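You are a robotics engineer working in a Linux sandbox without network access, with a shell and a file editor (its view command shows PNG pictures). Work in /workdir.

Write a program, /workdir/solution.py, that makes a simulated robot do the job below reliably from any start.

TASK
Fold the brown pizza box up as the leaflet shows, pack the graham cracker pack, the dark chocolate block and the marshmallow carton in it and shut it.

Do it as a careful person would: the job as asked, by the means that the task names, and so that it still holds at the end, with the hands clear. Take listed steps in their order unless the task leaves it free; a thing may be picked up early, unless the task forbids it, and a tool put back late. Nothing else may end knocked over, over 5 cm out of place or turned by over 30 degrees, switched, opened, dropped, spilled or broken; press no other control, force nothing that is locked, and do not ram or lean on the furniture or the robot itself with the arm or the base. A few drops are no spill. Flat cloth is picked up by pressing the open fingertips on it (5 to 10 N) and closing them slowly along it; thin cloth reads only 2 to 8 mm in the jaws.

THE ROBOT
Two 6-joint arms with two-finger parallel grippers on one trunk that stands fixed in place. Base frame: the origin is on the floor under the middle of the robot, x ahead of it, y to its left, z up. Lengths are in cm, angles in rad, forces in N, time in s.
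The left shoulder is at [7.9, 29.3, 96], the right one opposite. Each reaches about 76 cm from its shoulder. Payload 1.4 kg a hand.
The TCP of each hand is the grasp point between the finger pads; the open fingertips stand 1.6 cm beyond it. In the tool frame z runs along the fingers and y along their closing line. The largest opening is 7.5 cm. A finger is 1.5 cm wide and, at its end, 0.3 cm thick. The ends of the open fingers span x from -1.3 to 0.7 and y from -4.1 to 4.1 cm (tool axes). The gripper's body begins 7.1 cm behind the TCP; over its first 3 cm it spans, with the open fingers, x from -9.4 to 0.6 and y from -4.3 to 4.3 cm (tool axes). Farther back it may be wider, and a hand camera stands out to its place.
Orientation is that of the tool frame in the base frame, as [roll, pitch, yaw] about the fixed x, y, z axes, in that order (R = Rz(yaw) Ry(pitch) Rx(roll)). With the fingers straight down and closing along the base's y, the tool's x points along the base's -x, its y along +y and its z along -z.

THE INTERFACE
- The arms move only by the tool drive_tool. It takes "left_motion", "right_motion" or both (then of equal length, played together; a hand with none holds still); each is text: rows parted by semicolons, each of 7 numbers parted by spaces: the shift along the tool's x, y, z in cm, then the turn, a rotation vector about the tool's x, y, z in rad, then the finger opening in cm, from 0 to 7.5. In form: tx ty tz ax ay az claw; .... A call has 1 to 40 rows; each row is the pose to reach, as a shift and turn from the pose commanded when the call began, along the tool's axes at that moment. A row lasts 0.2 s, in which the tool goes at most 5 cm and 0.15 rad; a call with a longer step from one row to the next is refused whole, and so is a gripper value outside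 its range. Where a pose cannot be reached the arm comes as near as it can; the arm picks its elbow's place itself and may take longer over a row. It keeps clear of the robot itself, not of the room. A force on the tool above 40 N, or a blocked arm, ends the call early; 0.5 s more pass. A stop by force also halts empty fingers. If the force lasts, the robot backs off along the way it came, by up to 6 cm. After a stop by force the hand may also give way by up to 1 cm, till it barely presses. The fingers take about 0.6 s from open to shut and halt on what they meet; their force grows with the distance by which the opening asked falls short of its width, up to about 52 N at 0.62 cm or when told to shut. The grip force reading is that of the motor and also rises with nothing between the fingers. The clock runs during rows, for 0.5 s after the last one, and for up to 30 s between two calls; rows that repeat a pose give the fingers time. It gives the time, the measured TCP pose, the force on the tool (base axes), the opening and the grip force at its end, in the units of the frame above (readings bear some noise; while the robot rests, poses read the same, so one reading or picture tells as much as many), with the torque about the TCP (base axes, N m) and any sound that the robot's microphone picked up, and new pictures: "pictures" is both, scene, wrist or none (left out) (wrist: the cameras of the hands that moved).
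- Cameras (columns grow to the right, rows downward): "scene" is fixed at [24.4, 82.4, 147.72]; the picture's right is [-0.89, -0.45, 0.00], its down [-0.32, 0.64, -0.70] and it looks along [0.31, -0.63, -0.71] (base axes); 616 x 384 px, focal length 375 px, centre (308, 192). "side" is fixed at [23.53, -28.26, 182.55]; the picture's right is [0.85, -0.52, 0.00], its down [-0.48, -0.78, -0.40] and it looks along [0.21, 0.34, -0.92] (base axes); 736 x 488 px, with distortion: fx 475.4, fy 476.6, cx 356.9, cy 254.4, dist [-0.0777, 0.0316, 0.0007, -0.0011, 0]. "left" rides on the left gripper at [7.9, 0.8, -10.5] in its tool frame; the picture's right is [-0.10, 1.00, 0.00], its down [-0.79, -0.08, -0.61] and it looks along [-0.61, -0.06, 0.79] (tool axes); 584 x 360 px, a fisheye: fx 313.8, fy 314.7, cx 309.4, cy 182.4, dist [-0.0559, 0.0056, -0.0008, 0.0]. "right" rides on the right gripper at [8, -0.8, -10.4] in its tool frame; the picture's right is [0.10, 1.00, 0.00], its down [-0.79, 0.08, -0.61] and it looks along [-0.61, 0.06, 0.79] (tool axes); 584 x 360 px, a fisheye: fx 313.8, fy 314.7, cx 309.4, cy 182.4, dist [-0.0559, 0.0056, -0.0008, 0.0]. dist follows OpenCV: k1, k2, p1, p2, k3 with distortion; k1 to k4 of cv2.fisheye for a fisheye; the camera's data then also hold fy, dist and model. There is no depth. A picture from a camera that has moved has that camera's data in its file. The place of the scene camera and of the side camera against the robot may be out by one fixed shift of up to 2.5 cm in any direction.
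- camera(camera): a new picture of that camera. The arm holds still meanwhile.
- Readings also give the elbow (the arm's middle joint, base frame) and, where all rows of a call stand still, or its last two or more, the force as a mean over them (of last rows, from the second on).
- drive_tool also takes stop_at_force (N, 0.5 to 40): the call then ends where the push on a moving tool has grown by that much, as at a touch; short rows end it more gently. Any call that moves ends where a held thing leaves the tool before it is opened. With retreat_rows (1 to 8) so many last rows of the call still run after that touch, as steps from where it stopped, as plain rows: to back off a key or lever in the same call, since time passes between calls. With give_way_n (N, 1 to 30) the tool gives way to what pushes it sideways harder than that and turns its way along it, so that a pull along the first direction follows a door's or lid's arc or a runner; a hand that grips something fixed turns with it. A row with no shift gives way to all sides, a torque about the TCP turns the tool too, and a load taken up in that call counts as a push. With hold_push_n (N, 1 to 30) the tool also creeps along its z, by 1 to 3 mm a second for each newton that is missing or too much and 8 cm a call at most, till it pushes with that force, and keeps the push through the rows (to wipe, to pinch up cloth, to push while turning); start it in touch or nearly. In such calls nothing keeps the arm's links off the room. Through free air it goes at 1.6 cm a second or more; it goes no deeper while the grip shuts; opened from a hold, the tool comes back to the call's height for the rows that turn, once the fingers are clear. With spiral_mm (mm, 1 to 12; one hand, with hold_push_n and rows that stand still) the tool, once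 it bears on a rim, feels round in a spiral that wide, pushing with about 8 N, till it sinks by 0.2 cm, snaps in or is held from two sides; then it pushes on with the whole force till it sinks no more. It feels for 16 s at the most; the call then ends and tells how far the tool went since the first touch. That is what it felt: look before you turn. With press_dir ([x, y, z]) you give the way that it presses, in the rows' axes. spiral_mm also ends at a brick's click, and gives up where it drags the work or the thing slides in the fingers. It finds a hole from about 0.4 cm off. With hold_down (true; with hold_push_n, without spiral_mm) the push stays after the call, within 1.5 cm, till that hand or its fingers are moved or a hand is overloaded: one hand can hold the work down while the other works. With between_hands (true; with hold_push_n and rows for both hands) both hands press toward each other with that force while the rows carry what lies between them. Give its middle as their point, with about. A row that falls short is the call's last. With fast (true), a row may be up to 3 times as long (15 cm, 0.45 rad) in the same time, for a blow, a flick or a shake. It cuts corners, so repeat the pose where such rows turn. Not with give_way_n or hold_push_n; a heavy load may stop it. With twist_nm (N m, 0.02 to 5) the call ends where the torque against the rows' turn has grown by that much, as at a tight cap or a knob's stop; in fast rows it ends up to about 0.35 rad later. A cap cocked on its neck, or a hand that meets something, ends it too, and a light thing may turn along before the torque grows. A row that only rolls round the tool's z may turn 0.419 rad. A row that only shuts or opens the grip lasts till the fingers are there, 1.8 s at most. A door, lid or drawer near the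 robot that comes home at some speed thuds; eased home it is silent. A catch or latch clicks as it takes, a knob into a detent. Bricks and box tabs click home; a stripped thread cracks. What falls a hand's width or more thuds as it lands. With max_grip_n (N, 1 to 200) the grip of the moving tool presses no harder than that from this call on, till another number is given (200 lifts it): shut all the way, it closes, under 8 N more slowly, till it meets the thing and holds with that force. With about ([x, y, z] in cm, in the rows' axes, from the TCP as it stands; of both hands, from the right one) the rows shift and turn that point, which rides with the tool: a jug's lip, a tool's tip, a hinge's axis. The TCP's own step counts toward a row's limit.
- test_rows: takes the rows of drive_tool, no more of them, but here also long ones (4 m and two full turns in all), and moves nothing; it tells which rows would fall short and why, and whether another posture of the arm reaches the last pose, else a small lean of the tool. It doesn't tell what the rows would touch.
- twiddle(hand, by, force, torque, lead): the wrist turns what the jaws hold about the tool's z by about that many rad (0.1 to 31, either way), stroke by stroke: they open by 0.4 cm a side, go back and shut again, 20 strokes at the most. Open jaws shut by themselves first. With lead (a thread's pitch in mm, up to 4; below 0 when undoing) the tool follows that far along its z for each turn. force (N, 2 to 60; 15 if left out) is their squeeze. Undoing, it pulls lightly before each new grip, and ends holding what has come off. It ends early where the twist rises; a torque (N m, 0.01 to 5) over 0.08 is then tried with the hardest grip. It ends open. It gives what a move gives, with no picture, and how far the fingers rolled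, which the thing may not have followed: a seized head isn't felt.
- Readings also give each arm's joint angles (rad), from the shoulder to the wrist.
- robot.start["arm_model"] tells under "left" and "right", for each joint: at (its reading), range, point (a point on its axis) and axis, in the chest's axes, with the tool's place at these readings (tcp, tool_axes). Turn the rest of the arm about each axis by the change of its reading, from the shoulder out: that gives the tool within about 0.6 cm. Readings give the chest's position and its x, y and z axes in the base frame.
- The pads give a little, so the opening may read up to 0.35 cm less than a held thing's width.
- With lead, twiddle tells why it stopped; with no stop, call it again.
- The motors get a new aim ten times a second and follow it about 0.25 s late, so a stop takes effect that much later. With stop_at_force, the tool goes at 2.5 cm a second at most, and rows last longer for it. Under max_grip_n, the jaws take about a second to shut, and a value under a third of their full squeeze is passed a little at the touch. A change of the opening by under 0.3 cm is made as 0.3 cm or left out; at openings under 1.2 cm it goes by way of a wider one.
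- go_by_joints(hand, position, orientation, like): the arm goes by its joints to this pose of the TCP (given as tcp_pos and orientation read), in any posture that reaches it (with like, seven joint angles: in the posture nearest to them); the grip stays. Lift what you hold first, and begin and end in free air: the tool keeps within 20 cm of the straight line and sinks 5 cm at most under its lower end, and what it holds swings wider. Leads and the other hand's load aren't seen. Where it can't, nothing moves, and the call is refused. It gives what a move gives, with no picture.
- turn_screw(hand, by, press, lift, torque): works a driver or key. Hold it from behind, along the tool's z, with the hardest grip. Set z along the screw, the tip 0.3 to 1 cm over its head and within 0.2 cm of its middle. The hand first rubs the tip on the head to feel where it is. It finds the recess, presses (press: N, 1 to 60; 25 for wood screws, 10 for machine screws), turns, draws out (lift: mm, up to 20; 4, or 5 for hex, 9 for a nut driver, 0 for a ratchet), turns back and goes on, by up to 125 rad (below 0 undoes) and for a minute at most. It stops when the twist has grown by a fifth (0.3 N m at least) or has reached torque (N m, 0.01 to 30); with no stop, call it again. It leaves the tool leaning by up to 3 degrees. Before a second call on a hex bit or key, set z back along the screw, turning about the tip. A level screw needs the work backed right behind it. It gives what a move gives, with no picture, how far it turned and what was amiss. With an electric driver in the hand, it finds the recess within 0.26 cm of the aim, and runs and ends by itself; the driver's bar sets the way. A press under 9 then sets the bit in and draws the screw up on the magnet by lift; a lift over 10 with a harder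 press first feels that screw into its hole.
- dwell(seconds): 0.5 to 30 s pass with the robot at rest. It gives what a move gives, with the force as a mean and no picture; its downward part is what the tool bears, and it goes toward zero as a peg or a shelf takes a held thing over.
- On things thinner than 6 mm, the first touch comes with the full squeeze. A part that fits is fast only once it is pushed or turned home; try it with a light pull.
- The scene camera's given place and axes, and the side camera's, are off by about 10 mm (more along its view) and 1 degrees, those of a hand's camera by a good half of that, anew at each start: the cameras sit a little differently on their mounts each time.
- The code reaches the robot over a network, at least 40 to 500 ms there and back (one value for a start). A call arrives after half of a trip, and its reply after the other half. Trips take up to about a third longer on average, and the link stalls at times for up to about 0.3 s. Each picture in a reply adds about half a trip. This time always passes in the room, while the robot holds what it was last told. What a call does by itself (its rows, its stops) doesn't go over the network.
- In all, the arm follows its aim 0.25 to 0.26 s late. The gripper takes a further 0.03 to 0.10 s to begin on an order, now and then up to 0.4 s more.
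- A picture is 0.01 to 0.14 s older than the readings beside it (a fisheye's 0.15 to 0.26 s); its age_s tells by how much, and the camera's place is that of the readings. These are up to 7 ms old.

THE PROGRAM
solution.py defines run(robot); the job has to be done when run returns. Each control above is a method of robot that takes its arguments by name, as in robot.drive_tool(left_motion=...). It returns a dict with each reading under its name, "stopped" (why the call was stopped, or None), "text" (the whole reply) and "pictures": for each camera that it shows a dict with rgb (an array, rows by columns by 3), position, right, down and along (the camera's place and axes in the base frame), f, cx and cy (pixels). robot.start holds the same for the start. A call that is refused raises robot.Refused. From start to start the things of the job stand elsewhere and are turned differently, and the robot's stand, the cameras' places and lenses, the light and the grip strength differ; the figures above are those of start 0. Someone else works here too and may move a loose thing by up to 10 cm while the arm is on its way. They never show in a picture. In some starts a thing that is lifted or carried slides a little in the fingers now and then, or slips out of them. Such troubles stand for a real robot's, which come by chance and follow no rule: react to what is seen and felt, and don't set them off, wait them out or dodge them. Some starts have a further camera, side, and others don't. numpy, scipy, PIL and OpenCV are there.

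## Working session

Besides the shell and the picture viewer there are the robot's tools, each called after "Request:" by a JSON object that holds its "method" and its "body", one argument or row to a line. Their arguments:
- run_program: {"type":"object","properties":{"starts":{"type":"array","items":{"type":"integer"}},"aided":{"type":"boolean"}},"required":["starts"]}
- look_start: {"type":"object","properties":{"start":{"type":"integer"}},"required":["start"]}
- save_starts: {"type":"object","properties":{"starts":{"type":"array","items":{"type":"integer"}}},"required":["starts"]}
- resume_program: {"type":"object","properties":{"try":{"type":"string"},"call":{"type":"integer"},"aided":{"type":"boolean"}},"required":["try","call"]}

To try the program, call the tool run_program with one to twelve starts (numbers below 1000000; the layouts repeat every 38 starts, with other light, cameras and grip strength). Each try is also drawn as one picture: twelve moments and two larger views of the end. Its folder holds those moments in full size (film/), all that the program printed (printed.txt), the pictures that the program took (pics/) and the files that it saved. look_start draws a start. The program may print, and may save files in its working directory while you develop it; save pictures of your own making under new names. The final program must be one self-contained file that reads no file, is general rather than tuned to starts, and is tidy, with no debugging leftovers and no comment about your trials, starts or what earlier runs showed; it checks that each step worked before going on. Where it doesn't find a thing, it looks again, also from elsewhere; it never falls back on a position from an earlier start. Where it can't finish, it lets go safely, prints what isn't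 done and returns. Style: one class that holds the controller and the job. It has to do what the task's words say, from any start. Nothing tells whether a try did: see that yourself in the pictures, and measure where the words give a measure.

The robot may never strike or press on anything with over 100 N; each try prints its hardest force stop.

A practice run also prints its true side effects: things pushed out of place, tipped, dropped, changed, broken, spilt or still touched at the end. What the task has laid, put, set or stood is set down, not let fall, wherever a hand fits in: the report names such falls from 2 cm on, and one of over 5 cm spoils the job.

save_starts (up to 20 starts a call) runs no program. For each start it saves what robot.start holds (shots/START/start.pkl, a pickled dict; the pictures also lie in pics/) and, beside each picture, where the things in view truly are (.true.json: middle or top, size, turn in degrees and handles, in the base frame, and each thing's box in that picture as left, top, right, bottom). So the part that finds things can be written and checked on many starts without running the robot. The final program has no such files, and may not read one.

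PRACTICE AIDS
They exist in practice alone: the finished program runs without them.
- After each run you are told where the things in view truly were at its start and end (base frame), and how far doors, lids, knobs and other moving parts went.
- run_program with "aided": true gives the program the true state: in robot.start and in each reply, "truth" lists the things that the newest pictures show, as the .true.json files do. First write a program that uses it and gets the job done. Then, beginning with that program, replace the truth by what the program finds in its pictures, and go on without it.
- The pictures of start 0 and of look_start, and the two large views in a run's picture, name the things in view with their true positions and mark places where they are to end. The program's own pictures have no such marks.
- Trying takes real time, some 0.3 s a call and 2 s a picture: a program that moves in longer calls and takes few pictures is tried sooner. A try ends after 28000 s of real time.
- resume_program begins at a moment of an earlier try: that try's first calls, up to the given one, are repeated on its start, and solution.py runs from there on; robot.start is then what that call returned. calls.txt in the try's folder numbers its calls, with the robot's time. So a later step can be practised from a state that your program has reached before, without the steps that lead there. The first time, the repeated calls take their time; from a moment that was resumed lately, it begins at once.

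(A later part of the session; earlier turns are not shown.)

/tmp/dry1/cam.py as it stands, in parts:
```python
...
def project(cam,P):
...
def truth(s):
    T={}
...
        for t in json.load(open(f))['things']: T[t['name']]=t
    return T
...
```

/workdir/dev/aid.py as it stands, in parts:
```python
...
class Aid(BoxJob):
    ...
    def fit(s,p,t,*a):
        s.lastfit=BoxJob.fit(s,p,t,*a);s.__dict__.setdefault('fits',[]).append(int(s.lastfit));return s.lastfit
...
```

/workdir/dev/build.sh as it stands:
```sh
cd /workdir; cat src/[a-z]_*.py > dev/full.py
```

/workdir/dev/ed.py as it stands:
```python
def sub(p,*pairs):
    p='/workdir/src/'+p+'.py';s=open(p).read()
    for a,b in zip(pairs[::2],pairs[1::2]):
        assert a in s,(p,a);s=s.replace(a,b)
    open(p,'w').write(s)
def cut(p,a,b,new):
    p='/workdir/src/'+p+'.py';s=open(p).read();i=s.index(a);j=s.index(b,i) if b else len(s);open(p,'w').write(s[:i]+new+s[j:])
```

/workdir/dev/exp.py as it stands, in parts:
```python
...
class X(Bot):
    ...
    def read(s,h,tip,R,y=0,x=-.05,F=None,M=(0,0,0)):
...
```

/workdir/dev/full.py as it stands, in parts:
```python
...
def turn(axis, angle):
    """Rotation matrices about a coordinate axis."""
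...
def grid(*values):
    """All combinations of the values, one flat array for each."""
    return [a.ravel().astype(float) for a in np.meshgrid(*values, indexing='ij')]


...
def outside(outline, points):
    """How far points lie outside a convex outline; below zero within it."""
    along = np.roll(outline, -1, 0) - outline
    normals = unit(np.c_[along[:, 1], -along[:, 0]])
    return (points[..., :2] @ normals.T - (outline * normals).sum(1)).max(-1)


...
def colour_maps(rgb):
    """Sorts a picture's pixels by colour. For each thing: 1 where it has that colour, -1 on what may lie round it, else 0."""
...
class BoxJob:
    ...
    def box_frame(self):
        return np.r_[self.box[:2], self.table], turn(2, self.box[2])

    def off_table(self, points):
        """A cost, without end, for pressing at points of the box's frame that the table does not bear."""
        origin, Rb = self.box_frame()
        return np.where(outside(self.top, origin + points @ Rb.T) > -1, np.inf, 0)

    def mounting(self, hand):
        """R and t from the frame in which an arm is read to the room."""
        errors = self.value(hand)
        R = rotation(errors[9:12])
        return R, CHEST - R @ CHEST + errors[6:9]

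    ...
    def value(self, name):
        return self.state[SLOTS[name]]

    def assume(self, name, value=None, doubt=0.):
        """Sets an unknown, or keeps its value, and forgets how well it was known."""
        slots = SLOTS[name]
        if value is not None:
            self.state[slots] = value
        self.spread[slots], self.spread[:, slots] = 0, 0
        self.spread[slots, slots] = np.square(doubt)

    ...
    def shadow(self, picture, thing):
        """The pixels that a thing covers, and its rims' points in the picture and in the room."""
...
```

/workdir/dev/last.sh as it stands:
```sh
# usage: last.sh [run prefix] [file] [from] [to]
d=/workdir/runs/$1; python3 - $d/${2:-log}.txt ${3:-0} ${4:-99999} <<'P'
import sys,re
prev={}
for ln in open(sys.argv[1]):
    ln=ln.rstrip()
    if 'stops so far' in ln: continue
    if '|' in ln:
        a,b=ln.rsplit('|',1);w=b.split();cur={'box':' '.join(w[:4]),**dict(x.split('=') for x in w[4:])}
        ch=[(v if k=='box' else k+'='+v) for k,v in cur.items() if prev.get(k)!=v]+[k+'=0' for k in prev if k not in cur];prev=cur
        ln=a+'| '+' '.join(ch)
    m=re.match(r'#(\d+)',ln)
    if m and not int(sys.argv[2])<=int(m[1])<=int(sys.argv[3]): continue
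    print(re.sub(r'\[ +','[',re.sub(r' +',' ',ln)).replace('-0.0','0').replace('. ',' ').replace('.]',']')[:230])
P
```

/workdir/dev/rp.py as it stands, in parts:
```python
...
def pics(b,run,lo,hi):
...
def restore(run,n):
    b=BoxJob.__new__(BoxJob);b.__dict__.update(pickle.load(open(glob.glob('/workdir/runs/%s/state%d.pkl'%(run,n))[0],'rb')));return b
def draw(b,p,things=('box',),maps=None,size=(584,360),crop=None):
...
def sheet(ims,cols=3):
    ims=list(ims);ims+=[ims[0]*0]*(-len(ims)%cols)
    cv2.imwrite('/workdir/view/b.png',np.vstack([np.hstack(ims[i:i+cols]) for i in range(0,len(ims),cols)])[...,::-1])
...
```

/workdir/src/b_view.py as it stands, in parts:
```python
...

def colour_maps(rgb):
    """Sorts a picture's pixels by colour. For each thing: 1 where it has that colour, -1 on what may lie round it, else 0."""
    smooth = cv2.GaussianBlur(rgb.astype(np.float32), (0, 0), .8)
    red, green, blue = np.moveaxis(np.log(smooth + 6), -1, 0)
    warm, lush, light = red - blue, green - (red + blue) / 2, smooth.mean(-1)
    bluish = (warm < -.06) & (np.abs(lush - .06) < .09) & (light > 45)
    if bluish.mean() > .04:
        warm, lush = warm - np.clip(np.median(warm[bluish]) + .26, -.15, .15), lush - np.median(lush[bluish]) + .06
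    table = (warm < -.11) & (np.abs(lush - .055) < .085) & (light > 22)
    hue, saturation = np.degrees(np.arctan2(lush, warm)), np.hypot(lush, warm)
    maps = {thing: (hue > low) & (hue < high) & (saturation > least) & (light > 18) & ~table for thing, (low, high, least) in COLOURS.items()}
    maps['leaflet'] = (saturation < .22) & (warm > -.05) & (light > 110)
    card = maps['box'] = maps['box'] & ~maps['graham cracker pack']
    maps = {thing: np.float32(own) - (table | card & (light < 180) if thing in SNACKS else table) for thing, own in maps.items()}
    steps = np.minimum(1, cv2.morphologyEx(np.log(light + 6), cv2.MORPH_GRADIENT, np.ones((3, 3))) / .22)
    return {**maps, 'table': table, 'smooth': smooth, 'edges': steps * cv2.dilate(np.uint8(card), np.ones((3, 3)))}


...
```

```bash
cd /workdir && bash dev/last.sh 077_start31; ls runs/077_start31 runs/077_start31/pics | head -80; cat runs/077_start31/taken.txt | cut -c1-120 | head -70
```

```text
#59 survey e[-0.5 -0.2 0] z75.18 [92, 35, 88, 69, 75, 118, 100, 86] [10, 10, 72, 0, 8, 24, 74, 15, 127, 133, 41, -19, -28, -15, 13, 38, 58, 11, 43, -20, 0, -15, 15, 38, 58, 11, 43, 30, 0, -14, 14, 38, 56, 11] | 31.0 19.7 y21 t0
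#63 END t=134/197 0 | 
runs/077_start31:
calls.txt
film
film.png
log.txt
moves.txt
pics
printed.txt
solution.py
state59.pkl
taken.txt

runs/077_start31/pics:
000_left.json
000_left.png
000_right.json
000_right.png
000_scene.json
000_scene.png
000_side.json
000_side.png
006_scene.json
006_scene.png
007_side.json
007_side.png
010_left.json
010_left.png
012_left.json
012_left.png
016_left.json
016_left.png
019_left.json
019_left.png
021_left.json
021_left.png
024_left.json
024_left.png
027_left.json
027_left.png
029_left.json
029_left.png
033_right.json
033_right.png
036_right.json
036_right.png
038_right.json
038_right.png
041_right.json
041_right.png
043_right.json
043_right.png
045_right.json
045_right.png
048_right.json
048_right.png
050_right.json
050_right.png
054_scene.json
054_scene.png
055_side.json
055_side.png
058_right.json
058_right.png
060_right.json
060_right.png
063_right.json
063_right.png
065_right.json
065_right.png
068_right.json
068_right.png
070_right.json
070_right.png
072_right.json
072_right.png
075_right.json
075_right.png
5 scene
6 side
8 left 0.0846770566702577 -0.610115441227015 2.176969650577373 1.3038716443716245 1.5489421531804368 -1.3815057238225283
10 left 0.6747815684206881 0.33464293631191216 2.0818844521000797 1.2394007721902653 2.0181650989028213 -1.7534530370795
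13 left -0.05096102290252388 0.4370587039776918 1.6990273979624546 1.2982208782863889 1.060400951785044 1.11601046389691
15 left 0.1939805520307115 -0.07486849423574696 2.174785936796906 1.2588229159476654 1.921496783259592 1.305252255506684
17 left -0.20631197778307184 -0.17852807283454195 2.4569059645479676 0.7620036642564567 1.1117137734105527 0.93407841243
19 left 0.9903578248576475 0.5440203332112898 1.494219370530654 1.2754730707343127 1.9987794839871134 1.5061802157907331
21 left -0.695015719140476 0.2804327843655619 1.9946415950945022 1.2604869806301155 1.1639025051776197 -0.86839870166434
23 left 0.13066491116592788 0.24868493089066704 1.807610445906136 1.2831183277964129 1.4613160459533259 -1.0623502607738
26 right 0.6547747717282262 0.29877296367612244 1.5825698251625242 0.9572140022058886 1.0627115712478976 -1.022522320293
28 right 1.1279998307605765 0.37286491079008005 1.8795180163097118 0.12034527719204333 1.380479231323249 -1.785736922159
30 right 1.3475103660478427 0.6693000285291754 1.1830441212662637 1.172511491404953 2.051789720316641 -0.036587479663198
32 right 0.9628855988895403 0.8232394079941151 1.1725467974103583 0.650314326769755 0.8663039725743892 1.019419041897905
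34 right 0.7261004940730014 0.2433469581606473 1.9557998476716816 0.46388840388463365 0.9532910671246102 1.7320724523333
36 right 0.7499572934411868 0.028358181326429265 2.598663370500768 -0.24364731734409897 1.3310857652183032 1.59755605068
38 right 1.08335653649307 0.6936159642115735 1.5570502266175494 0.2608303869336326 1.2855172321754802 1.4884433467666631
40 right 0.9565378891879762 0.22906747538536384 2.165956914188504 0.061250394126859994 1.235462761160673 0.8278906430598
42 scene
43 side
45 right 0.5977119094409293 0.4829846552866078 1.3833224140715654 1.1280975568229556 0.9572730490010853 -0.7017510945586
47 right 1.012080599456715 0.47172398284535705 1.9057313312934694 0.006751194415620732 1.1618450651857355 -1.51927490400
49 right 1.278934753185443 0.652732756232723 1.4124406746729048 0.8662551355757072 1.9510449720847867 -1.837406551548080
51 right 1.0977533265386643 0.7673968371646028 1.3171204819712317 0.39872485633805754 1.1504716682782217 -1.852297698998
53 right 0.9565573169206544 0.1717378900288657 1.9233039578700246 0.5124184639910773 1.2943825362702759 1.74772298624725
55 right 0.9735348087873781 0.7320350381486047 1.0910426578603079 1.2473006554297834 1.6672225718904568 1.51421116306870
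57 right 0.881749401977649 0.7789971595223865 1.4445226053882367 0.4206477713666504 0.8420676583608543 1.663476886790097
59 right 0.8119357615430153 0.8323430587321095 1.035676148442493 1.0784050656763973 0.9615703739015159 1.527038703824043
```

```bash
cd /workdir && bash dev/last.sh 077_start4
```

```text
#42 survey e[0.5 -1.0 0] z74.01 [161, 98, 130, 123, 95, 107, 111, 125] [197, 103, 157, 124, 169, 98, 86, 100, 194, 197, 119, 142, 41, 41, 52, 52, 52, 38] | 51.6 10.8 y21 t0
#42 carry gcp c1 r t=92/134
#54 sought gcp [44.3 -31 -0 ] [43.8, -29.6, 75.1] 180.0 0
#54 start_flap ns c0 l t=118/177
#72 seen e[0.6 -0.9 0] dcb[-0 -0.8]0 | 51.5 10.7 y21 t0 ns=13
#72 slide b [44 5 0.4] left t=168/271
#88 seen e[0.4 -1.0 0.1] | 43.5 5.8 y17 t0
#88 raise_flap ns c6 l t=224/356
#119 seen e[0.5 -0.9 -0.4] dcb[0.2 -0.8]-0 | 43.5 6.1 y18 t0 ns=83 nfe=-1 nbe=-1
#119 start_flap fs c3 l t=313/548
#138 seen e[0.5 -0.7 -0.2] dcb[0.2 -0.9]0 | 43.9 6.3 y18 t0 ns=82 fs=6
#138 start_flap fs c6 l t=370/624
#157 seen e[0.5 -0.8 -0.3] dcb[0.3 -0.8]0 | 42.9 6.0 y18 t0 fs=10
#157 slide b [40 11 0.2] left t=422/695
#175 seen e[0.4 -0.8 -0.3] dcb[0.4 -0.8]0 | 39.6 11.8 y9 t0 ns=83 fs=11
#175 raise_flap fs c10 l t=479/758
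#206 seen e[0.5 -0.7 0.1] dcb[0.3 -0.9]-0 | 39.5 11.5 y9 t0 ns=82 fs=83 ffe=-1 fbe=-1
#206 crease ns c0 l t=594/887
#235 seen e[0.3 -0.8 -0.1] nfe-5 dcb[0.5 -0.8]0 | ns=88 nfe=-12 nbe=-13
#235 crease fs c0 l t=670/971
#264 seen e[0.7 -0.7 0.3] nfe-5 dcb[0.1 -0.9]0 | fs=86 ffe=-5 fbe=-6
#264 start_flap iw c0 r t=753/1057
#282 seen e[0.5 -0.7 0.2] nfe-5 dcb[0.3 -0.9]0 | 39.5 11.4 y9 t0 iw=10
#282 slide b [44 8 -0.1] left t=806/1118
#300 seen e[0.4 -0.8 -0.1] nfe-5 dcb[0.4 -0.8]0 | 43.5 8.9 y-8 t0
#300 slide b [44 8 -0.1] left t=860/1164
#320 seen e[0.4 -0.8 0.3] nfe-5 dcb[0.4 -0.8]0 | 43.5 8.9 y-9 t0
#320 fold_ear nfe c2 r t=921/1213
#344 seen e[0.4 -0.8 0.4] dcb[0.3 -0.8]0 | 43.5 8.7 y-9 t0 nfe=87 nbe=-10
#344 fold_ear ffe c2 r t=988/1303
#368 seen e[0.6 -0.8 -0.2] dcb[0.2 -0.8]-0 | 43.4 8.7 y-8 t0 ffe=88 fbe=-4
#368 roll_front fw c0 r t=1060/1391
#398 seen e[0.5 -0.8 -0.3] fw-3 wt+33 iw-31 dcb[0.3 -0.9]0 | fw=43 wt=1 iw=12
#398 lock_front iw c1 r t=1129/1473
#423 >> heard: click, click
#434 seen e[0.4 -0.9 0.0] ns-5 wt+3 dcb[0.3 -0.7]0 | 43.5 8.9 y-8 t0 ns=90 fs=89 nfe=90 ffe=90 fw=90 wt=81 iw=98
#434 slide b [44 8 0.2] left t=1220/1604
#452 seen e[0.4 -0.8 0.5] wt+3 dcb[0.4 -0.8]-0 | 43.4 9.1 y8 t0 ns=89
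#452 slide b [44 5 0.2] left t=1270/1667
#470 seen e[0.4 -1.0 0.5] wt+3 | 43.5 6.1 y8 t0
#470 fold_ear nbe c3 l t=1315/1714
#477 TROUBLE the box is not where it was ['fold_ear:1378', 'hover:60', 'hover:733'] | 43.2 6.0 y8 t1
#491 seen e[0.4 -0.7 -0.1] dcb[0.4 -0.9]-0 | 42.3 4.2 y10 t0
#491 slide b [44 8 0.2] left t=1366/1789
#509 seen e[0.4 -0.8 0.6] dcb[0.4 -0.9]-0 | 43.3 8.6 y8 t0
#509 slide b [44 11 0.2] left t=1412/1837
#527 seen e[0.5 -0.8 0.5] dcb[0.3 -0.8]-0 | 43.4 11.4 y8 t0
#527 slide b [44 11 0.2] left t=1457/1881
#545 seen e[0.5 -0.8 0.3] dcb[0.3 -0.8]-0 | 43.3 11.5 y8 t0
#545 slide b [44 8 0.2] left t=1504/1926
#563 seen e[0.4 -0.8 -0.5] dcb[0.4 -0.8]-0 | 43.5 8.9 y9 t0
#563 slide b [44 8 0.2] left t=1553/1969
#581 seen e[0.6 -0.8 -0.3] dcb[0.2 -0.8]0 | 43.2 8.9 y9 t0
#585 END t=1613/2016 10 | 
```

```bash
cd /workdir && cat > dev/t60.py <<'E'
from rp import *
b=restore('077_start31',59)
print(b.top, b.value('right'), b.value('left'))
P=pics(b,'077_start31',42,59)
sheet([draw(b,p,maps='box',size=(440,270)) for p in P],4)
E
cd dev && python3 t60.py
```

```text
[[ 26.  62.]
 [ 26. -37.]
 [ 30. -41.]
 [ 35. -42.]
 [ 48. -44.]
 [ 50. -44.]
 [ 96. -42.]
 [ 97. -41.]
 [101. -24.]
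 [101. -21.]
 [ 97.  11.]
 [ 93.  41.]
 [ 88.  67.]
 [ 86.  69.]
 [ 41.  69.]] [ 0.   0.   0.   0.   0.   0.   0.4 -0.3  1.3 -0.  -0.   0.  -1.   0.2  0.6  0.   0.  -0. ] [-0.   0.  -0.   0.1 -0.   0.   0.8  0.   0.5 -0.  -0.  -0.  -0.3 -0.7  1.2  0.   0.  -0. ]
```

View /workdir/view/b.png

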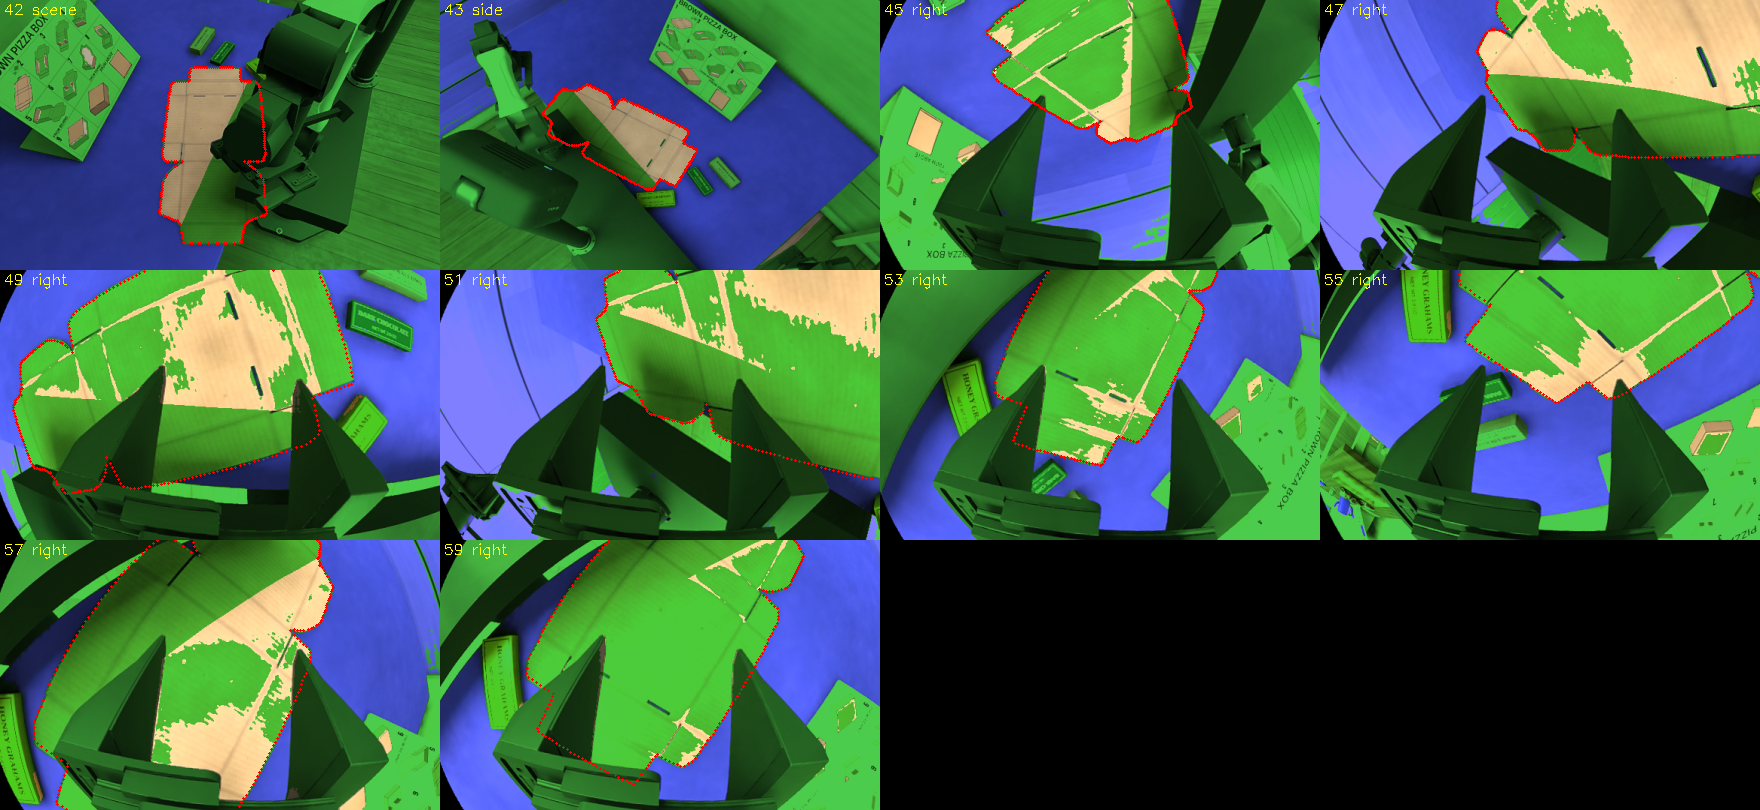

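```bash
cd /workdir && cat > dev/t60.py <<'E'
from rp import *
b=restore('077_start31',59)
P=pics(b,'077_start31',8,59)
for p in P:
    m=cv2.erode(b.shadow(p,'box')[0],np.ones((9,9)))>0
    s=p['smooth'][m&(p['smooth'][...,0]>120)]
    t=p['smooth'][p['table']]
    red,green,blue=np.log(s+6).T;warm,lush=red-blue,green-(red+blue)/2
    print(p['nc'],p['name'],np.median(s,0),np.median(t,0),np.quantile(np.degrees(np.arctan2(lush,warm)),[.1,.5,.9]),np.quantile(np.hypot(lush,warm),[.1,.5,.9])*100,(s[:,0]>250).mean())
sheet([cv2.resize(p['rgb'],(440,270)) for p in P[-8:]],4)
E
cd dev && python3 t60.py
```

```text
8 left [164.4 135.   95.9] [ 90.2 106.8 113.4] [6.5 7.4 8.4] [49.2 51.7 55.3] 0.0
10 left [150.2 123.   85.4] [124.9 142.3 136.6] [6.9 8.  9. ] [49.9 53.9 58.4] 0.0
13 left [160.8 131.9  95.3] [ 85.4 101.5 107.9] [6.3 7.  7.7] [48.7 50.5 52.4] 0.0
15 left [149.  122.2  86.7] [ 84.6 102.4 107.4] [6.7 7.5 8.6] [50.  52.1 55.3] 0.0
17 left [153.5 125.6  90.1] [ 81.9  97.6 103.5] [6.4 7.1 8.2] [49.5 51.4 54.1] 0.0
19 left [159.6 130.9  92.9] [ 92.3 109.9 116. ] [6.7 7.5 8.4] [49.6 52.3 56. ] 0.0
21 left [146.6 120.7  85.3] [ 81.2  98.2 104.5] [6.7 7.7 8.7] [49.2 52.  55.6] 0.0
23 left [152.9 125.4  89.5] [70.4 85.9 91.5] [6.5 7.2 8.1] [49.2 51.3 53.7] 0.0
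26 right [254.5 243.9 177.3] [170.7 198.1 205.8] [ 8.6 21.  26.6] [32.2 37.5 58.1] 0.7969311761684643
28 right [254.1 213.9 151.9] [212.2 238.3 226.6] [ 7.8 10.2 17.3] [41.3 50.3 58.5] 0.6475803148224004
30 right [247.4 203.3 143.8] [148.4 175.6 183.7] [ 7.6  8.5 12.1] [45.1 52.8 60.4] 0.4554665253956692
32 right [254.  222.8 159.5] [193.5 219.6 214.2] [ 8.6 15.1 26.4] [20.2 40.9 67.5] 0.5909147125754428
34 right [254.7 254.1 186.5] [152.  181.4 189. ] [ 9.2 26.2 26.6] [26.3 33.4 56. ] 0.8435564554549786
36 right [254.6 231.7 167.8] [140.7 164.7 171.3] [ 9.1 15.4 19.5] [38.1 41.8 47.9] 0.9316916057169697
38 right [242.5 199.  140.3] [146.8 173.5 180.8] [ 7.6  8.8 13.8] [42.5 53.2 62.6] 0.39511849121607073
40 right [254.3 222.3 158.9] [181.2 208.3 210.7] [ 8.  12.1 24.5] [35.8 46.4 57.6] 0.6892696889989169
42 scene [163.6 140.3 104.5] [ 85.  106.2 116.4] [8.4 9.  9.9] [41.4 43.5 46.7] 0.0
43 side [166.4 146.6 112.2] [ 92.  116.5 129.6] [ 9.8 10.6 11.5] [36.9 39.  42.6] 0.0
45 right [254.3 233.3 169.7] [153.9 180.  188.3] [ 8.  16.  22.8] [36.2 40.8 56.8] 0.7539810823754789
47 right [253.7 210.4 150.1] [203.5 227.2 215.8] [ 7.4  9.  14.9] [42.9 50.9 57.1] 0.5802307619558021
49 right [254.4 220.1 155.6] [158.3 188.2 197.1] [ 8.3 11.7 22.1] [38.1 48.5 57.3] 0.7662618490860175
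51 right [254.4 219.7 155.6] [229.9 253.6 241.4] [ 8.2 11.6 18.8] [40.3 48.6 59.2] 0.7020167281131349
53 right [254.5 232.6 167.4] [147.7 175.  182.3] [ 8.3 16.1 24.5] [35.9 42.1 56.3] 0.8063576801747149
55 right [254.7 242.4 175.4] [154.8 181.7 189.8] [ 9.9 20.3 26.5] [33.6 38.5 49. ] 0.9686229346369897
57 right [247.9 205.  147.6] [139.6 168.  176.1] [ 7.9 10.4 18.6] [ 8.1 46.8 60.4] 0.48555397675520096
59 right [254.6 248.5 179.9] [156.  186.  194.7] [ 8.9 23.5 26.6] [26.6 35.8 56. ] 0.8116184700788945
```

View /workdir/view/b.png

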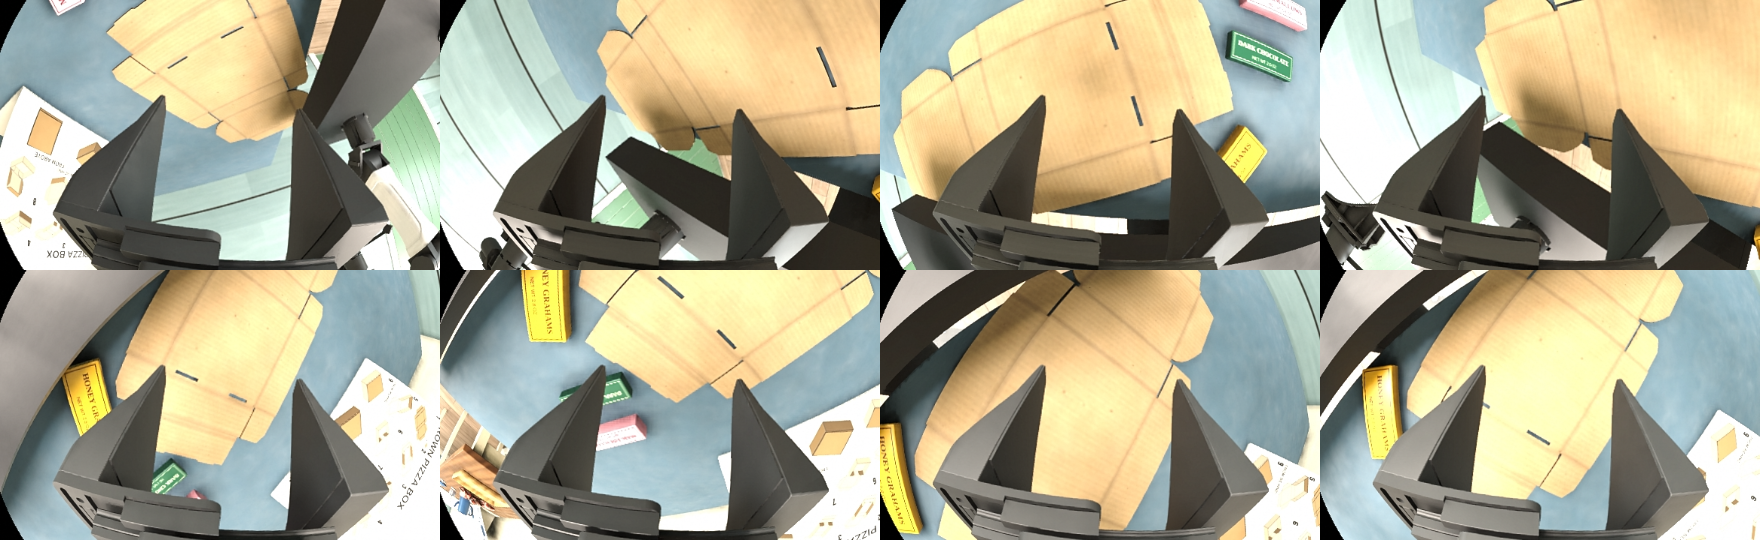

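```bash
cd /workdir && ls shots | tr '\n' ' '; ls shots/3 shots/3/pics; cat dev/cam.py | head -30; cat dev/dry.py | head -80
```

```text
0 1 10 11 12 13 14 15 16 17 18 19 2 20 21 22 23 24 25 26 27 28 29 3 30 31 32 33 34 35 36 37 4 5 6 7 8 9 shots/3:
pics
start.pkl

shots/3/pics:
000_left.json
000_left.png
000_left.true.json
000_right.json
000_right.png
000_right.true.json
000_scene.json
000_scene.png
000_scene.true.json
000_side.json
000_side.png
000_side.true.json
import json,pickle,glob,numpy as np,cv2
def project(cam,P):
    P=np.asarray(P,float)-np.asarray(cam['position'])
    x=P@np.asarray(cam['right']);y=P@np.asarray(cam['down']);z=P@np.asarray(cam['along'])
    f=cam['f'];fy=cam.get('fy',f);m=cam.get('model')
    if m=='fisheye':
        r=np.hypot(x,y)+1e-12;t=np.arctan2(r,z);k=cam['dist']
        td=t*(1+k[0]*t**2+k[1]*t**4+k[2]*t**6+k[3]*t**8)
        u=x/r*td;v=y/r*td
    else:
        u=x/z;v=y/z
        if m is not None:
            k1,k2,p1,p2,k3=cam['dist'];r2=u*u+v*v;g=1+k1*r2+k2*r2**2+k3*r2**3
            u,v=u*g+2*p1*u*v+p2*(r2+2*u*u),v*g+p1*(r2+2*v*v)+2*p2*u*v
    return np.stack([cam['cx']+f*u,cam['cy']+fy*v],-1)
def truth(s):
    T={}
    for f in glob.glob(f'/workdir/shots/{s}/pics/*.true.json'):
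        for t in json.load(open(f))['things']: T[t['name']]=t
    return T
def start(s): return pickle.load(open(f'/workdir/shots/{s}/start.pkl','rb'))
def rectify(cam,c,a,xr,yr,res,z=74.3):
    X,Y=np.meshgrid(np.arange(xr[0],xr[1],res),np.arange(yr[0],yr[1],res),indexing='ij')
    P=np.stack([c[0]+np.cos(a)*X-np.sin(a)*Y,c[1]+np.sin(a)*X+np.cos(a)*Y,np.full_like(X,z)],-1)
    uv=project(cam,P).astype(np.float32)
    return cv2.remap(cam['rgb'],uv[...,0],uv[...,1],cv2.INTER_CUBIC)
import sys,os;sys.path.insert(0,'/workdir/dev')
from full import *
import pickle,time
from cam import truth,start
np.set_printoptions(precision=1,suppress=True,linewidth=200)
AB={n:''.join(w[0] for w in n.split()) for n in [*PANELS,*SNACKS,'box']};AB['far wing']='fW';AB['near wing']='nW'
class Dry(BoxJob):
    def __init__(s,n):
        class F: start=start(n)
        BoxJob.__init__(s,F);s.n=n;s.out=[];s.worst=9
    def survey(s):
        T=truth(s.n);pics=list(s.cameras.values());s.find_table(pics);s.choose_parking()
        s.find('box',pics);off=s.box[:2]-T['brown pizza box']['centre'][:2];s.top=s.top-off
        assert s.find('leaflet',pics);v=s.value('leaflet')-np.r_[off,0];s.state[:]=0;s.assume('leaflet',v);s.assume('table',74)
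        for n in('box',*SNACKS):
            t=T.get({'box':'brown pizza box'}.get(n,n))
            if t: s.assume(n,[*t['centre'][:2],np.radians(t['yaw'])])
            else: s.assume(n,[35,-30,0]);s.out+=['?'+AB[n]]
        s.found={'leaflet',*SNACKS};s.park(*HANDS);s.out+=['@%.0f,%.0f,%.1f'%tuple(s.box)]
    def call(s,*a,**k): pass
    def take_bearing(s,h): s.aim[h]=chain(h,s.joints(h))[:2]
    def leading(s,h,q,l): return q
    def press(s,h,pivot,R,order,gap,finger,*a,**k): s.move(h,pivot,np.array(R),gap,at=pad(gap,-finger));s.readings[h+'_finger_gap']=gap-.2
    def drive(s,h,q,gaps,speed,**k):
        if len(q)>1 and np.abs(np.diff(q,axis=0)).max()>1.5: s.out+=['JUMP']
        s.readings[h+'_joint angles']=np.insert(q[-1],2,0);s.take_bearing(h);s.gap[h]=s.readings[h+'_finger_gap']=np.ravel(gaps)[-1]
        o=OTHER[h];a=s.apart(s.balls(h,q,s.gap[h]),s.balls(o,s.joints(o),s.gap[o])).min()
        if a<-1.5: s.out+=['HIT%.1f:%s'%(a,sys._getframe(2).f_code.co_name)]
    def hover(s,h,tip,R,gap,at=TIP,thing=0): s.travel(h,s.joints_for(h,np.array(tip,float),R,at),gap)
    def overview(s): s.park(*HANDS)
    def observe(s,g=({},)):
        for n,a in g[0].items(): s.assume(n,a)
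        s.overview()
    def seek(s,n,p): s.found.add(n)
    def check_grip(s,*a): pass
    def seat_tabs(s,*a): BoxJob.seat_tabs(s,*a);s.locked={'front wall':90}
    def pinch(s,h,tips,R,gaps=0,force=0,finger=0): s.move(h,tips,R,0)
    def locate(s,*N):
      for n in N:
        if n not in s.found:
            o,R=s.box_frame();s.assume(n,[*(o+R[:,1]*SNACKS[n][1][2])[:2],s.box[2]]);s.found.add(n);s.packed.add(n)
    def slide(s,t,g,*a):
        s.out+=['[%s%s>%.0f,%.0f,%.1f]'%('' if t=='box' else AB[t],'' if t=='box' else '%.0f,%.0f'%tuple(s.value(t)[:2]),*g)];BoxJob.slide(s,t,g,*a)
    def carry(s,n,h,g,l,way):
        if len(way)==2:
            o,R=s.box_frame();p=o+R@way[-1];A=R@l@g.T;goal=[*p[:2],np.arctan2(A[1,0],A[0,0])]
            s.out+=['{%s%.0f,%.0f>%.0f,%.0f}'%(AB[n],*s.value(n)[:2],*p[:2])]
        BoxJob.carry(s,n,h,g,l,way)
        if len(way)==2: s.assume(n,goal)
    def arrange(s,t,planner,ideal):
        r=BoxJob.arrange(s,t,planner,ideal);s.cost=planner()[0];return r
    def attempt(s,action,*a):
        if action.__name__!='slide' and getattr(s,'cost',0)>7: s.out+=['%s:%s=%.0f'%(action.__name__[:5],AB[a[0]],s.cost)]
        try: action(*a)
        except RuntimeError as e:
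            import traceback
            s.out+=['!%s:%s %s %s'%(action.__name__,AB[a[0]],e,[f.lineno for f in traceback.extract_tb(e.__traceback__)[1:3]])]
            for h in HANDS: s.readings[h+'_joint angles']=np.insert(s.parked[h],2,0);s.take_bearing(h)
            s.busy.clear()
    def release(s): pass
if __name__=='__main__':
  for n in map(int,sys.argv[1:]):
    t0=time.time();d=Dry(n);import io,contextlib;f=io.StringIO()
    with contextlib.redirect_stdout(f): d.work()
    d.out+=[f.getvalue()[:110].strip()];print(n,'%.0fs'%(time.time()-t0),*d.out,flush=True)
```

Request:
{"method": "save_starts", "body": {
  "starts": [500,501,502,503,504,505,506,507,508,509,510,511,512,513,514,515,516,517,518,519]
}}

```text
shots/500: start.pkl, pics/000_scene.true.json, pics/000_right.true.json, pics/000_left.true.json, pics/000_side.true.json
shots/501: start.pkl, pics/000_scene.true.json, pics/000_right.true.json, pics/000_left.true.json, pics/000_side.true.json
shots/502: start.pkl, pics/000_scene.true.json, pics/000_right.true.json, pics/000_left.true.json, pics/000_side.true.json
shots/503: start.pkl, pics/000_scene.true.json, pics/000_right.true.json, pics/000_left.true.json, pics/000_side.true.json
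shots/504: start.pkl, pics/000_scene.true.json, pics/000_right.true.json, pics/000_left.true.json, pics/000_side.true.json
shots/505: start.pkl, pics/000_scene.true.json, pics/000_right.true.json, pics/000_left.true.json, pics/000_side.true.json
shots/506: start.pkl, pics/000_scene.true.json, pics/000_right.true.json, pics/000_left.true.json, pics/000_side.true.json
shots/507: start.pkl, pics/000_scene.true.json, pics/000_right.true.json, pics/000_left.true.json, pics/000_side.true.json
shots/508: start.pkl, pics/000_scene.true.json, pics/000_right.true.json, pics/000_left.true.json, pics/000_side.true.json
shots/509: start.pkl, pics/000_scene.true.json, pics/000_right.true.json, pics/000_left.true.json, pics/000_side.true.json
shots/510: start.pkl, pics/000_scene.true.json, pics/000_right.true.json, pics/000_left.true.json, pics/000_side.true.json
shots/511: start.pkl, pics/000_scene.true.json, pics/000_right.true.json, pics/000_left.true.json, pics/000_side.true.json
shots/512: start.pkl, pics/000_scene.true.json, pics/000_right.true.json, pics/000_left.true.json, pics/000_side.true.json
shots/513: start.pkl, pics/000_scene.true.json, pics/000_right.true.json, pics/000_left.true.json, pics/000_side.true.json
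shots/514: start.pkl, pics/000_scene.true.json, pics/000_right.true.json, pics/000_left.true.json, pics/000_side.true.json
shots/515: start.pkl, pics/000_scene.true.json, pics/000_right.true.json, pics/000_left.true.json, pics/000_side.true.json
shots/516: start.pkl, pics/000_scene.true.json, pics/000_right.true.json, pics/000_left.true.json, pics/000_side.true.json
shots/517: start.pkl, pics/000_scene.true.json, pics/000_right.true.json, pics/000_left.true.json, pics/000_side.true.json
shots/518: start.pkl, pics/000_scene.true.json, pics/000_right.true.json, pics/000_left.true.json, pics/000_side.true.json
shots/519: start.pkl, pics/000_scene.true.json, pics/000_right.true.json, pics/000_left.true.json, pics/000_side.true.json
```

Request:
{"method": "save_starts", "body": {
  "starts": [520,521,522,523,524,525,526,527,528,529,530,531,532,533,534,535,536,537,538,539]
}}

```text
shots/520: start.pkl, pics/000_scene.true.json, pics/000_right.true.json, pics/000_left.true.json, pics/000_side.true.json
shots/521: start.pkl, pics/000_scene.true.json, pics/000_right.true.json, pics/000_left.true.json, pics/000_side.true.json
shots/522: start.pkl, pics/000_scene.true.json, pics/000_right.true.json, pics/000_left.true.json, pics/000_side.true.json
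shots/523: start.pkl, pics/000_scene.true.json, pics/000_right.true.json, pics/000_left.true.json, pics/000_side.true.json
shots/524: start.pkl, pics/000_scene.true.json, pics/000_right.true.json, pics/000_left.true.json, pics/000_side.true.json
shots/525: start.pkl, pics/000_scene.true.json, pics/000_right.true.json, pics/000_left.true.json, pics/000_side.true.json
shots/526: start.pkl, pics/000_scene.true.json, pics/000_right.true.json, pics/000_left.true.json, pics/000_side.true.json
shots/527: start.pkl, pics/000_scene.true.json, pics/000_right.true.json, pics/000_left.true.json, pics/000_side.true.json
shots/528: start.pkl, pics/000_scene.true.json, pics/000_right.true.json, pics/000_left.true.json, pics/000_side.true.json
shots/529: start.pkl, pics/000_scene.true.json, pics/000_right.true.json, pics/000_left.true.json, pics/000_side.true.json
shots/530: start.pkl, pics/000_scene.true.json, pics/000_right.true.json, pics/000_left.true.json, pics/000_side.true.json
shots/531: start.pkl, pics/000_scene.true.json, pics/000_right.true.json, pics/000_left.true.json, pics/000_side.true.json
shots/532: start.pkl, pics/000_scene.true.json, pics/000_right.true.json, pics/000_left.true.json, pics/000_side.true.json
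shots/533: start.pkl, pics/000_scene.true.json, pics/000_right.true.json, pics/000_left.true.json, pics/000_side.true.json
shots/534: start.pkl, pics/000_scene.true.json, pics/000_right.true.json, pics/000_left.true.json, pics/000_side.true.json
shots/535: start.pkl, pics/000_scene.true.json, pics/000_right.true.json, pics/000_left.true.json, pics/000_side.true.json
shots/536: start.pkl, pics/000_scene.true.json, pics/000_right.true.json, pics/000_left.true.json, pics/000_side.true.json
shots/537: start.pkl, pics/000_scene.true.json, pics/000_right.true.json, pics/000_left.true.json, pics/000_side.true.json
shots/538: start.pkl, pics/000_scene.true.json, pics/000_right.true.json, pics/000_left.true.json, pics/000_side.true.json
shots/539: start.pkl, pics/000_scene.true.json, pics/000_right.true.json, pics/000_left.true.json, pics/000_side.true.json
```

Request:
{"method": "save_starts", "body": {
  "starts": [540,541,542,543,544,545,546,547,548,549,550,551,552,553,554,555,556,557,558,559]
}}

```text
shots/540: start.pkl, pics/000_scene.true.json, pics/000_right.true.json, pics/000_left.true.json, pics/000_side.true.json
shots/541: start.pkl, pics/000_scene.true.json, pics/000_right.true.json, pics/000_left.true.json, pics/000_side.true.json
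shots/542: start.pkl, pics/000_scene.true.json, pics/000_right.true.json, pics/000_left.true.json, pics/000_side.true.json
shots/543: start.pkl, pics/000_scene.true.json, pics/000_right.true.json, pics/000_left.true.json, pics/000_side.true.json
shots/544: start.pkl, pics/000_scene.true.json, pics/000_right.true.json, pics/000_left.true.json, pics/000_side.true.json
shots/545: start.pkl, pics/000_scene.true.json, pics/000_right.true.json, pics/000_left.true.json, pics/000_side.true.json
shots/546: start.pkl, pics/000_scene.true.json, pics/000_right.true.json, pics/000_left.true.json, pics/000_side.true.json
shots/547: start.pkl, pics/000_scene.true.json, pics/000_right.true.json, pics/000_left.true.json, pics/000_side.true.json
shots/548: start.pkl, pics/000_scene.true.json, pics/000_right.true.json, pics/000_left.true.json, pics/000_side.true.json
shots/549: start.pkl, pics/000_scene.true.json, pics/000_right.true.json, pics/000_left.true.json, pics/000_side.true.json
shots/550: start.pkl, pics/000_scene.true.json, pics/000_right.true.json, pics/000_left.true.json, pics/000_side.true.json
shots/551: start.pkl, pics/000_scene.true.json, pics/000_right.true.json, pics/000_left.true.json, pics/000_side.true.json
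shots/552: start.pkl, pics/000_scene.true.json, pics/000_right.true.json, pics/000_left.true.json, pics/000_side.true.json
shots/553: start.pkl, pics/000_scene.true.json, pics/000_right.true.json, pics/000_left.true.json, pics/000_side.true.json
shots/554: start.pkl, pics/000_scene.true.json, pics/000_right.true.json, pics/000_left.true.json, pics/000_side.true.json
shots/555: start.pkl, pics/000_scene.true.json, pics/000_right.true.json, pics/000_left.true.json, pics/000_side.true.json
shots/556: start.pkl, pics/000_scene.true.json, pics/000_right.true.json, pics/000_left.true.json, pics/000_side.true.json
shots/557: start.pkl, pics/000_scene.true.json, pics/000_right.true.json, pics/000_left.true.json, pics/000_side.true.json
shots/558: start.pkl, pics/000_scene.true.json, pics/000_right.true.json, pics/000_left.true.json, pics/000_side.true.json
shots/559: start.pkl, pics/000_scene.true.json, pics/000_right.true.json, pics/000_left.true.json, pics/000_side.true.json
```

```bash
cd /workdir && cat > dev/t61.py <<'E'
from rp import *
from cam import truth,project
import glob
rows=[]
for n in sorted(int(x) for x in os.listdir('/workdir/shots')):
    S=start(n);T=truth(n);t=T['brown pizza box'];a=np.radians(t['yaw'])
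    pts=np.transpose(grid(np.arange(-7,7.1,1),np.arange(-18,30,1),0.3))@turn(2,a).T+[*t['centre'][:2],74]
    for c,p in S['pictures'].items():
        rgb=cv2.GaussianBlur(p['rgb'].astype(np.float32),(0,0),.8)
        uv=project(p,pts);ok=(uv[:,0]>5)&(uv[:,0]<rgb.shape[1]-5)&(uv[:,1]>5)&(uv[:,1]<rgb.shape[0]-5)&((pts-p['position'])@p['along']>0)
        if ok.sum()<30: continue
        v=rgb[uv[ok,1].astype(int),uv[ok,0].astype(int)];red,green,blue=np.log(v+6).T
        k=(red-blue>.2)&(v[:,0]>60)
        if k.sum()<30: continue
        m=colour_maps(p['rgb']);own=m['box'][uv[ok,1].astype(int),uv[ok,0].astype(int)][k]
        warm,lush=(red-blue)[k],(green-(red+blue)/2)[k]
        rows.append((n,c,*np.median(v[k],0),np.median(np.degrees(np.arctan2(lush,warm))),np.median(np.hypot(lush,warm)),(own>0).mean()))
for c in('scene','side','left','right'):
    A=np.array([r[2:] for r in rows if r[1]==c]);print(c,len(A));print(np.quantile(A,[0,.05,.5,.95,1],axis=0).round(2)*[1,1,1,1,100,100])
for r in rows:
    if r[-1]<.9: print(r[0],r[1],np.array(r[2:])*[1,1,1,1,100,100])
E
cd dev && python3 t61.py
```

```text
scene 98
[[121.2 101.8  70.5   1.5  36.   97. ]
 [133.4 114.9  81.3   6.5  41.   99. ]
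 [161.4 134.9  97.5   8.9  48.  100. ]
 [182.2 153.5 113.   11.1  56.  100. ]
 [208.4 173.8 129.6  12.7  61.  100. ]]
side 98
[[134.1 112.8  80.    5.6  34.   90. ]
 [142.4 119.6  84.9   6.6  40.   97. ]
 [160.9 135.2  98.4   8.7  47.   99. ]
 [185.  155.2 114.1  11.4  56.  100. ]
 [202.5 175.9 133.9  14.4  65.  100. ]]
left 98
[[127.9 109.1  75.7   6.2  31.   95. ]
 [139.2 117.5  82.    6.9  39.   98. ]
 [159.2 134.6  97.2   8.7  48.  100. ]
 [186.3 158.1 116.   12.3  55.  100. ]
 [193.9 164.6 126.6  15.7  58.  100. ]]
right 89
[[120.9  98.6  66.6   5.3  33.   39. ]
 [130.8 107.8  77.3   6.5  40.   99. ]
 [159.8 133.6  96.5   8.5  48.  100. ]
 [186.3 155.1 115.8  12.4  57.  100. ]
 [254.4 232.3 167.7  18.4  61.  100. ]]
31 right [254.4 232.3 167.7  15.8  41.5  39.1]
```

```bash
cd /workdir && cat > dev/e25.py <<'E'
from ed import *
sub('b_view' if 'def colour_maps' in open('/workdir/src/b_view.py').read() else 'a_head',
"""    warm, lush, light = red - blue""","""    red = np.where(smooth[..., 0] > 246, np.maximum(red, green + .58 * np.minimum(green - blue, .4)), red)
    warm, lush, light = red - blue""")
cut('c_rig','''        """A cost, without end, for pressing''','''    def mounting''','''        """A cost for pressing at points of the box's frame that lie near the table's edge; without end beyond it."""
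        origin, Rb = self.box_frame()
        inside = -outside(self.top, origin + points @ Rb.T)
        return np.where(inside > 0, 3 * np.maximum(0, 2.5 - inside) ** 2, np.inf)

''')
E
cd dev && python3 e25.py && cd .. && bash dev/build.sh && cd dev && python3 t61.py | tail -3; cat t57.py; bash last.sh 077_start4 moves 470 491
```

```text
 [159.8 133.6  96.5   8.5  48.  100. ]
 [186.3 155.1 115.8  12.4  57.  100. ]
 [254.4 232.3 167.7  18.4  61.  100. ]]
import sys;sys.path.insert(0,'/workdir/dev')
from rp import *
# glances: at the true place and shifted
rng=np.random.default_rng(0)
for run in sys.argv[1:]:
    G=[int(l.split()[0][1:]) for l in open('/workdir/runs/%s/moves.txt'%run) if ' glance ' in l]
    S=sorted(int(os.path.basename(f)[5:-4]) for f in glob.glob('/workdir/runs/%s/state*.pkl'%run));o=[];sh=[]
    for g in G:
        st=max(s for s in S if s<=g);b=restore(run,st);b.cameras={};b.find_table([{**p,'name':p['name']} for p in pics(b,run,36,43) if p['name'] in b.fixed]);p=pics(b,run,g,g)[-1];e=b.estimates()
        b.assume('box',doubt=(.5,.5,.02));o+=[int(b.fit(p,'box'))]
        b.state,b.spread=e;a=rng.uniform(0,6.28);b.assume('box',b.box+[4*np.cos(a),4*np.sin(a),0],(.3,.3,.012));sh+=[int(b.fit(p,'box'))]
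    print(run,b.top[:,0].min(),o,'\n   shifted',sh)
#470 seen e[0.4 -1.0 0.5] wt+3 | 
#470 fold_ear nbe c3 l t=1315/1714
#472 r glance 96 [0.1 -0.3 -0.1] e[0.5 -1.3 0.4] wt+3
#473 r take_wall [-9.1 -5 3 ] at [-9 -5 3.1] F -1 -2 3 g4.53 | 
#474 r take_wall [-8.8 -5 3 ] at [-9.1 -5.1 3 ] F -1 -1 0 g0.22 | 43.2 6.0 y8 t1
#475 r take_wall [-9.1 -5.1 3 ] at [-8.8 -4.9 3.1] F 2 1 10 g0.22 | 
#477 l glance -29 [0 0 0] e[0.8 -1.2 0.4] wt+3
#477 TROUBLE the box is not where it was ['fold_ear:1378', 'hover:60', 'hover:733'] | 
#479 l release at [-9 13.8 9.9] F 1 0 0 g6.57 | 
#480 l withdraw [-9 13.8 17.9] at [-9.1 13.8 17.8] F 0 0 -1 g6.57 | 
#481 r release at [-9.2 -5.4 2.5] F 3 1 -2 g2.73 | 42.3 4.2 y10 t0
#482 r withdraw [-9.2 -5.4 11.1] at [-9.4 -5.4 10.8] F -3 -2 -1 g2.73 | 
#491 seen e[0.4 -0.7 -0.1] dcb[0.4 -0.9]-0 | 
#491 slide b [44 8 0.2] left t=1366/1789
```

```bash
cd /workdir && cat > dev/t60.py <<'E'
from rp import *
b=restore('077_start4',470);b.cameras={}
p=pics(b,'077_start4',477,477)[0]
b.assume('box',b.box+[.1,-.3,0],(.3,.3,.012));b.assume('near side',88,3)
ims=[draw(b,p,size=(876,540)),draw(b,p,maps='box',size=(876,540))]
print(b.fit(p,'box'))
sheet(ims,2)
E
cd dev && python3 t60.py
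```

```text
-29
```

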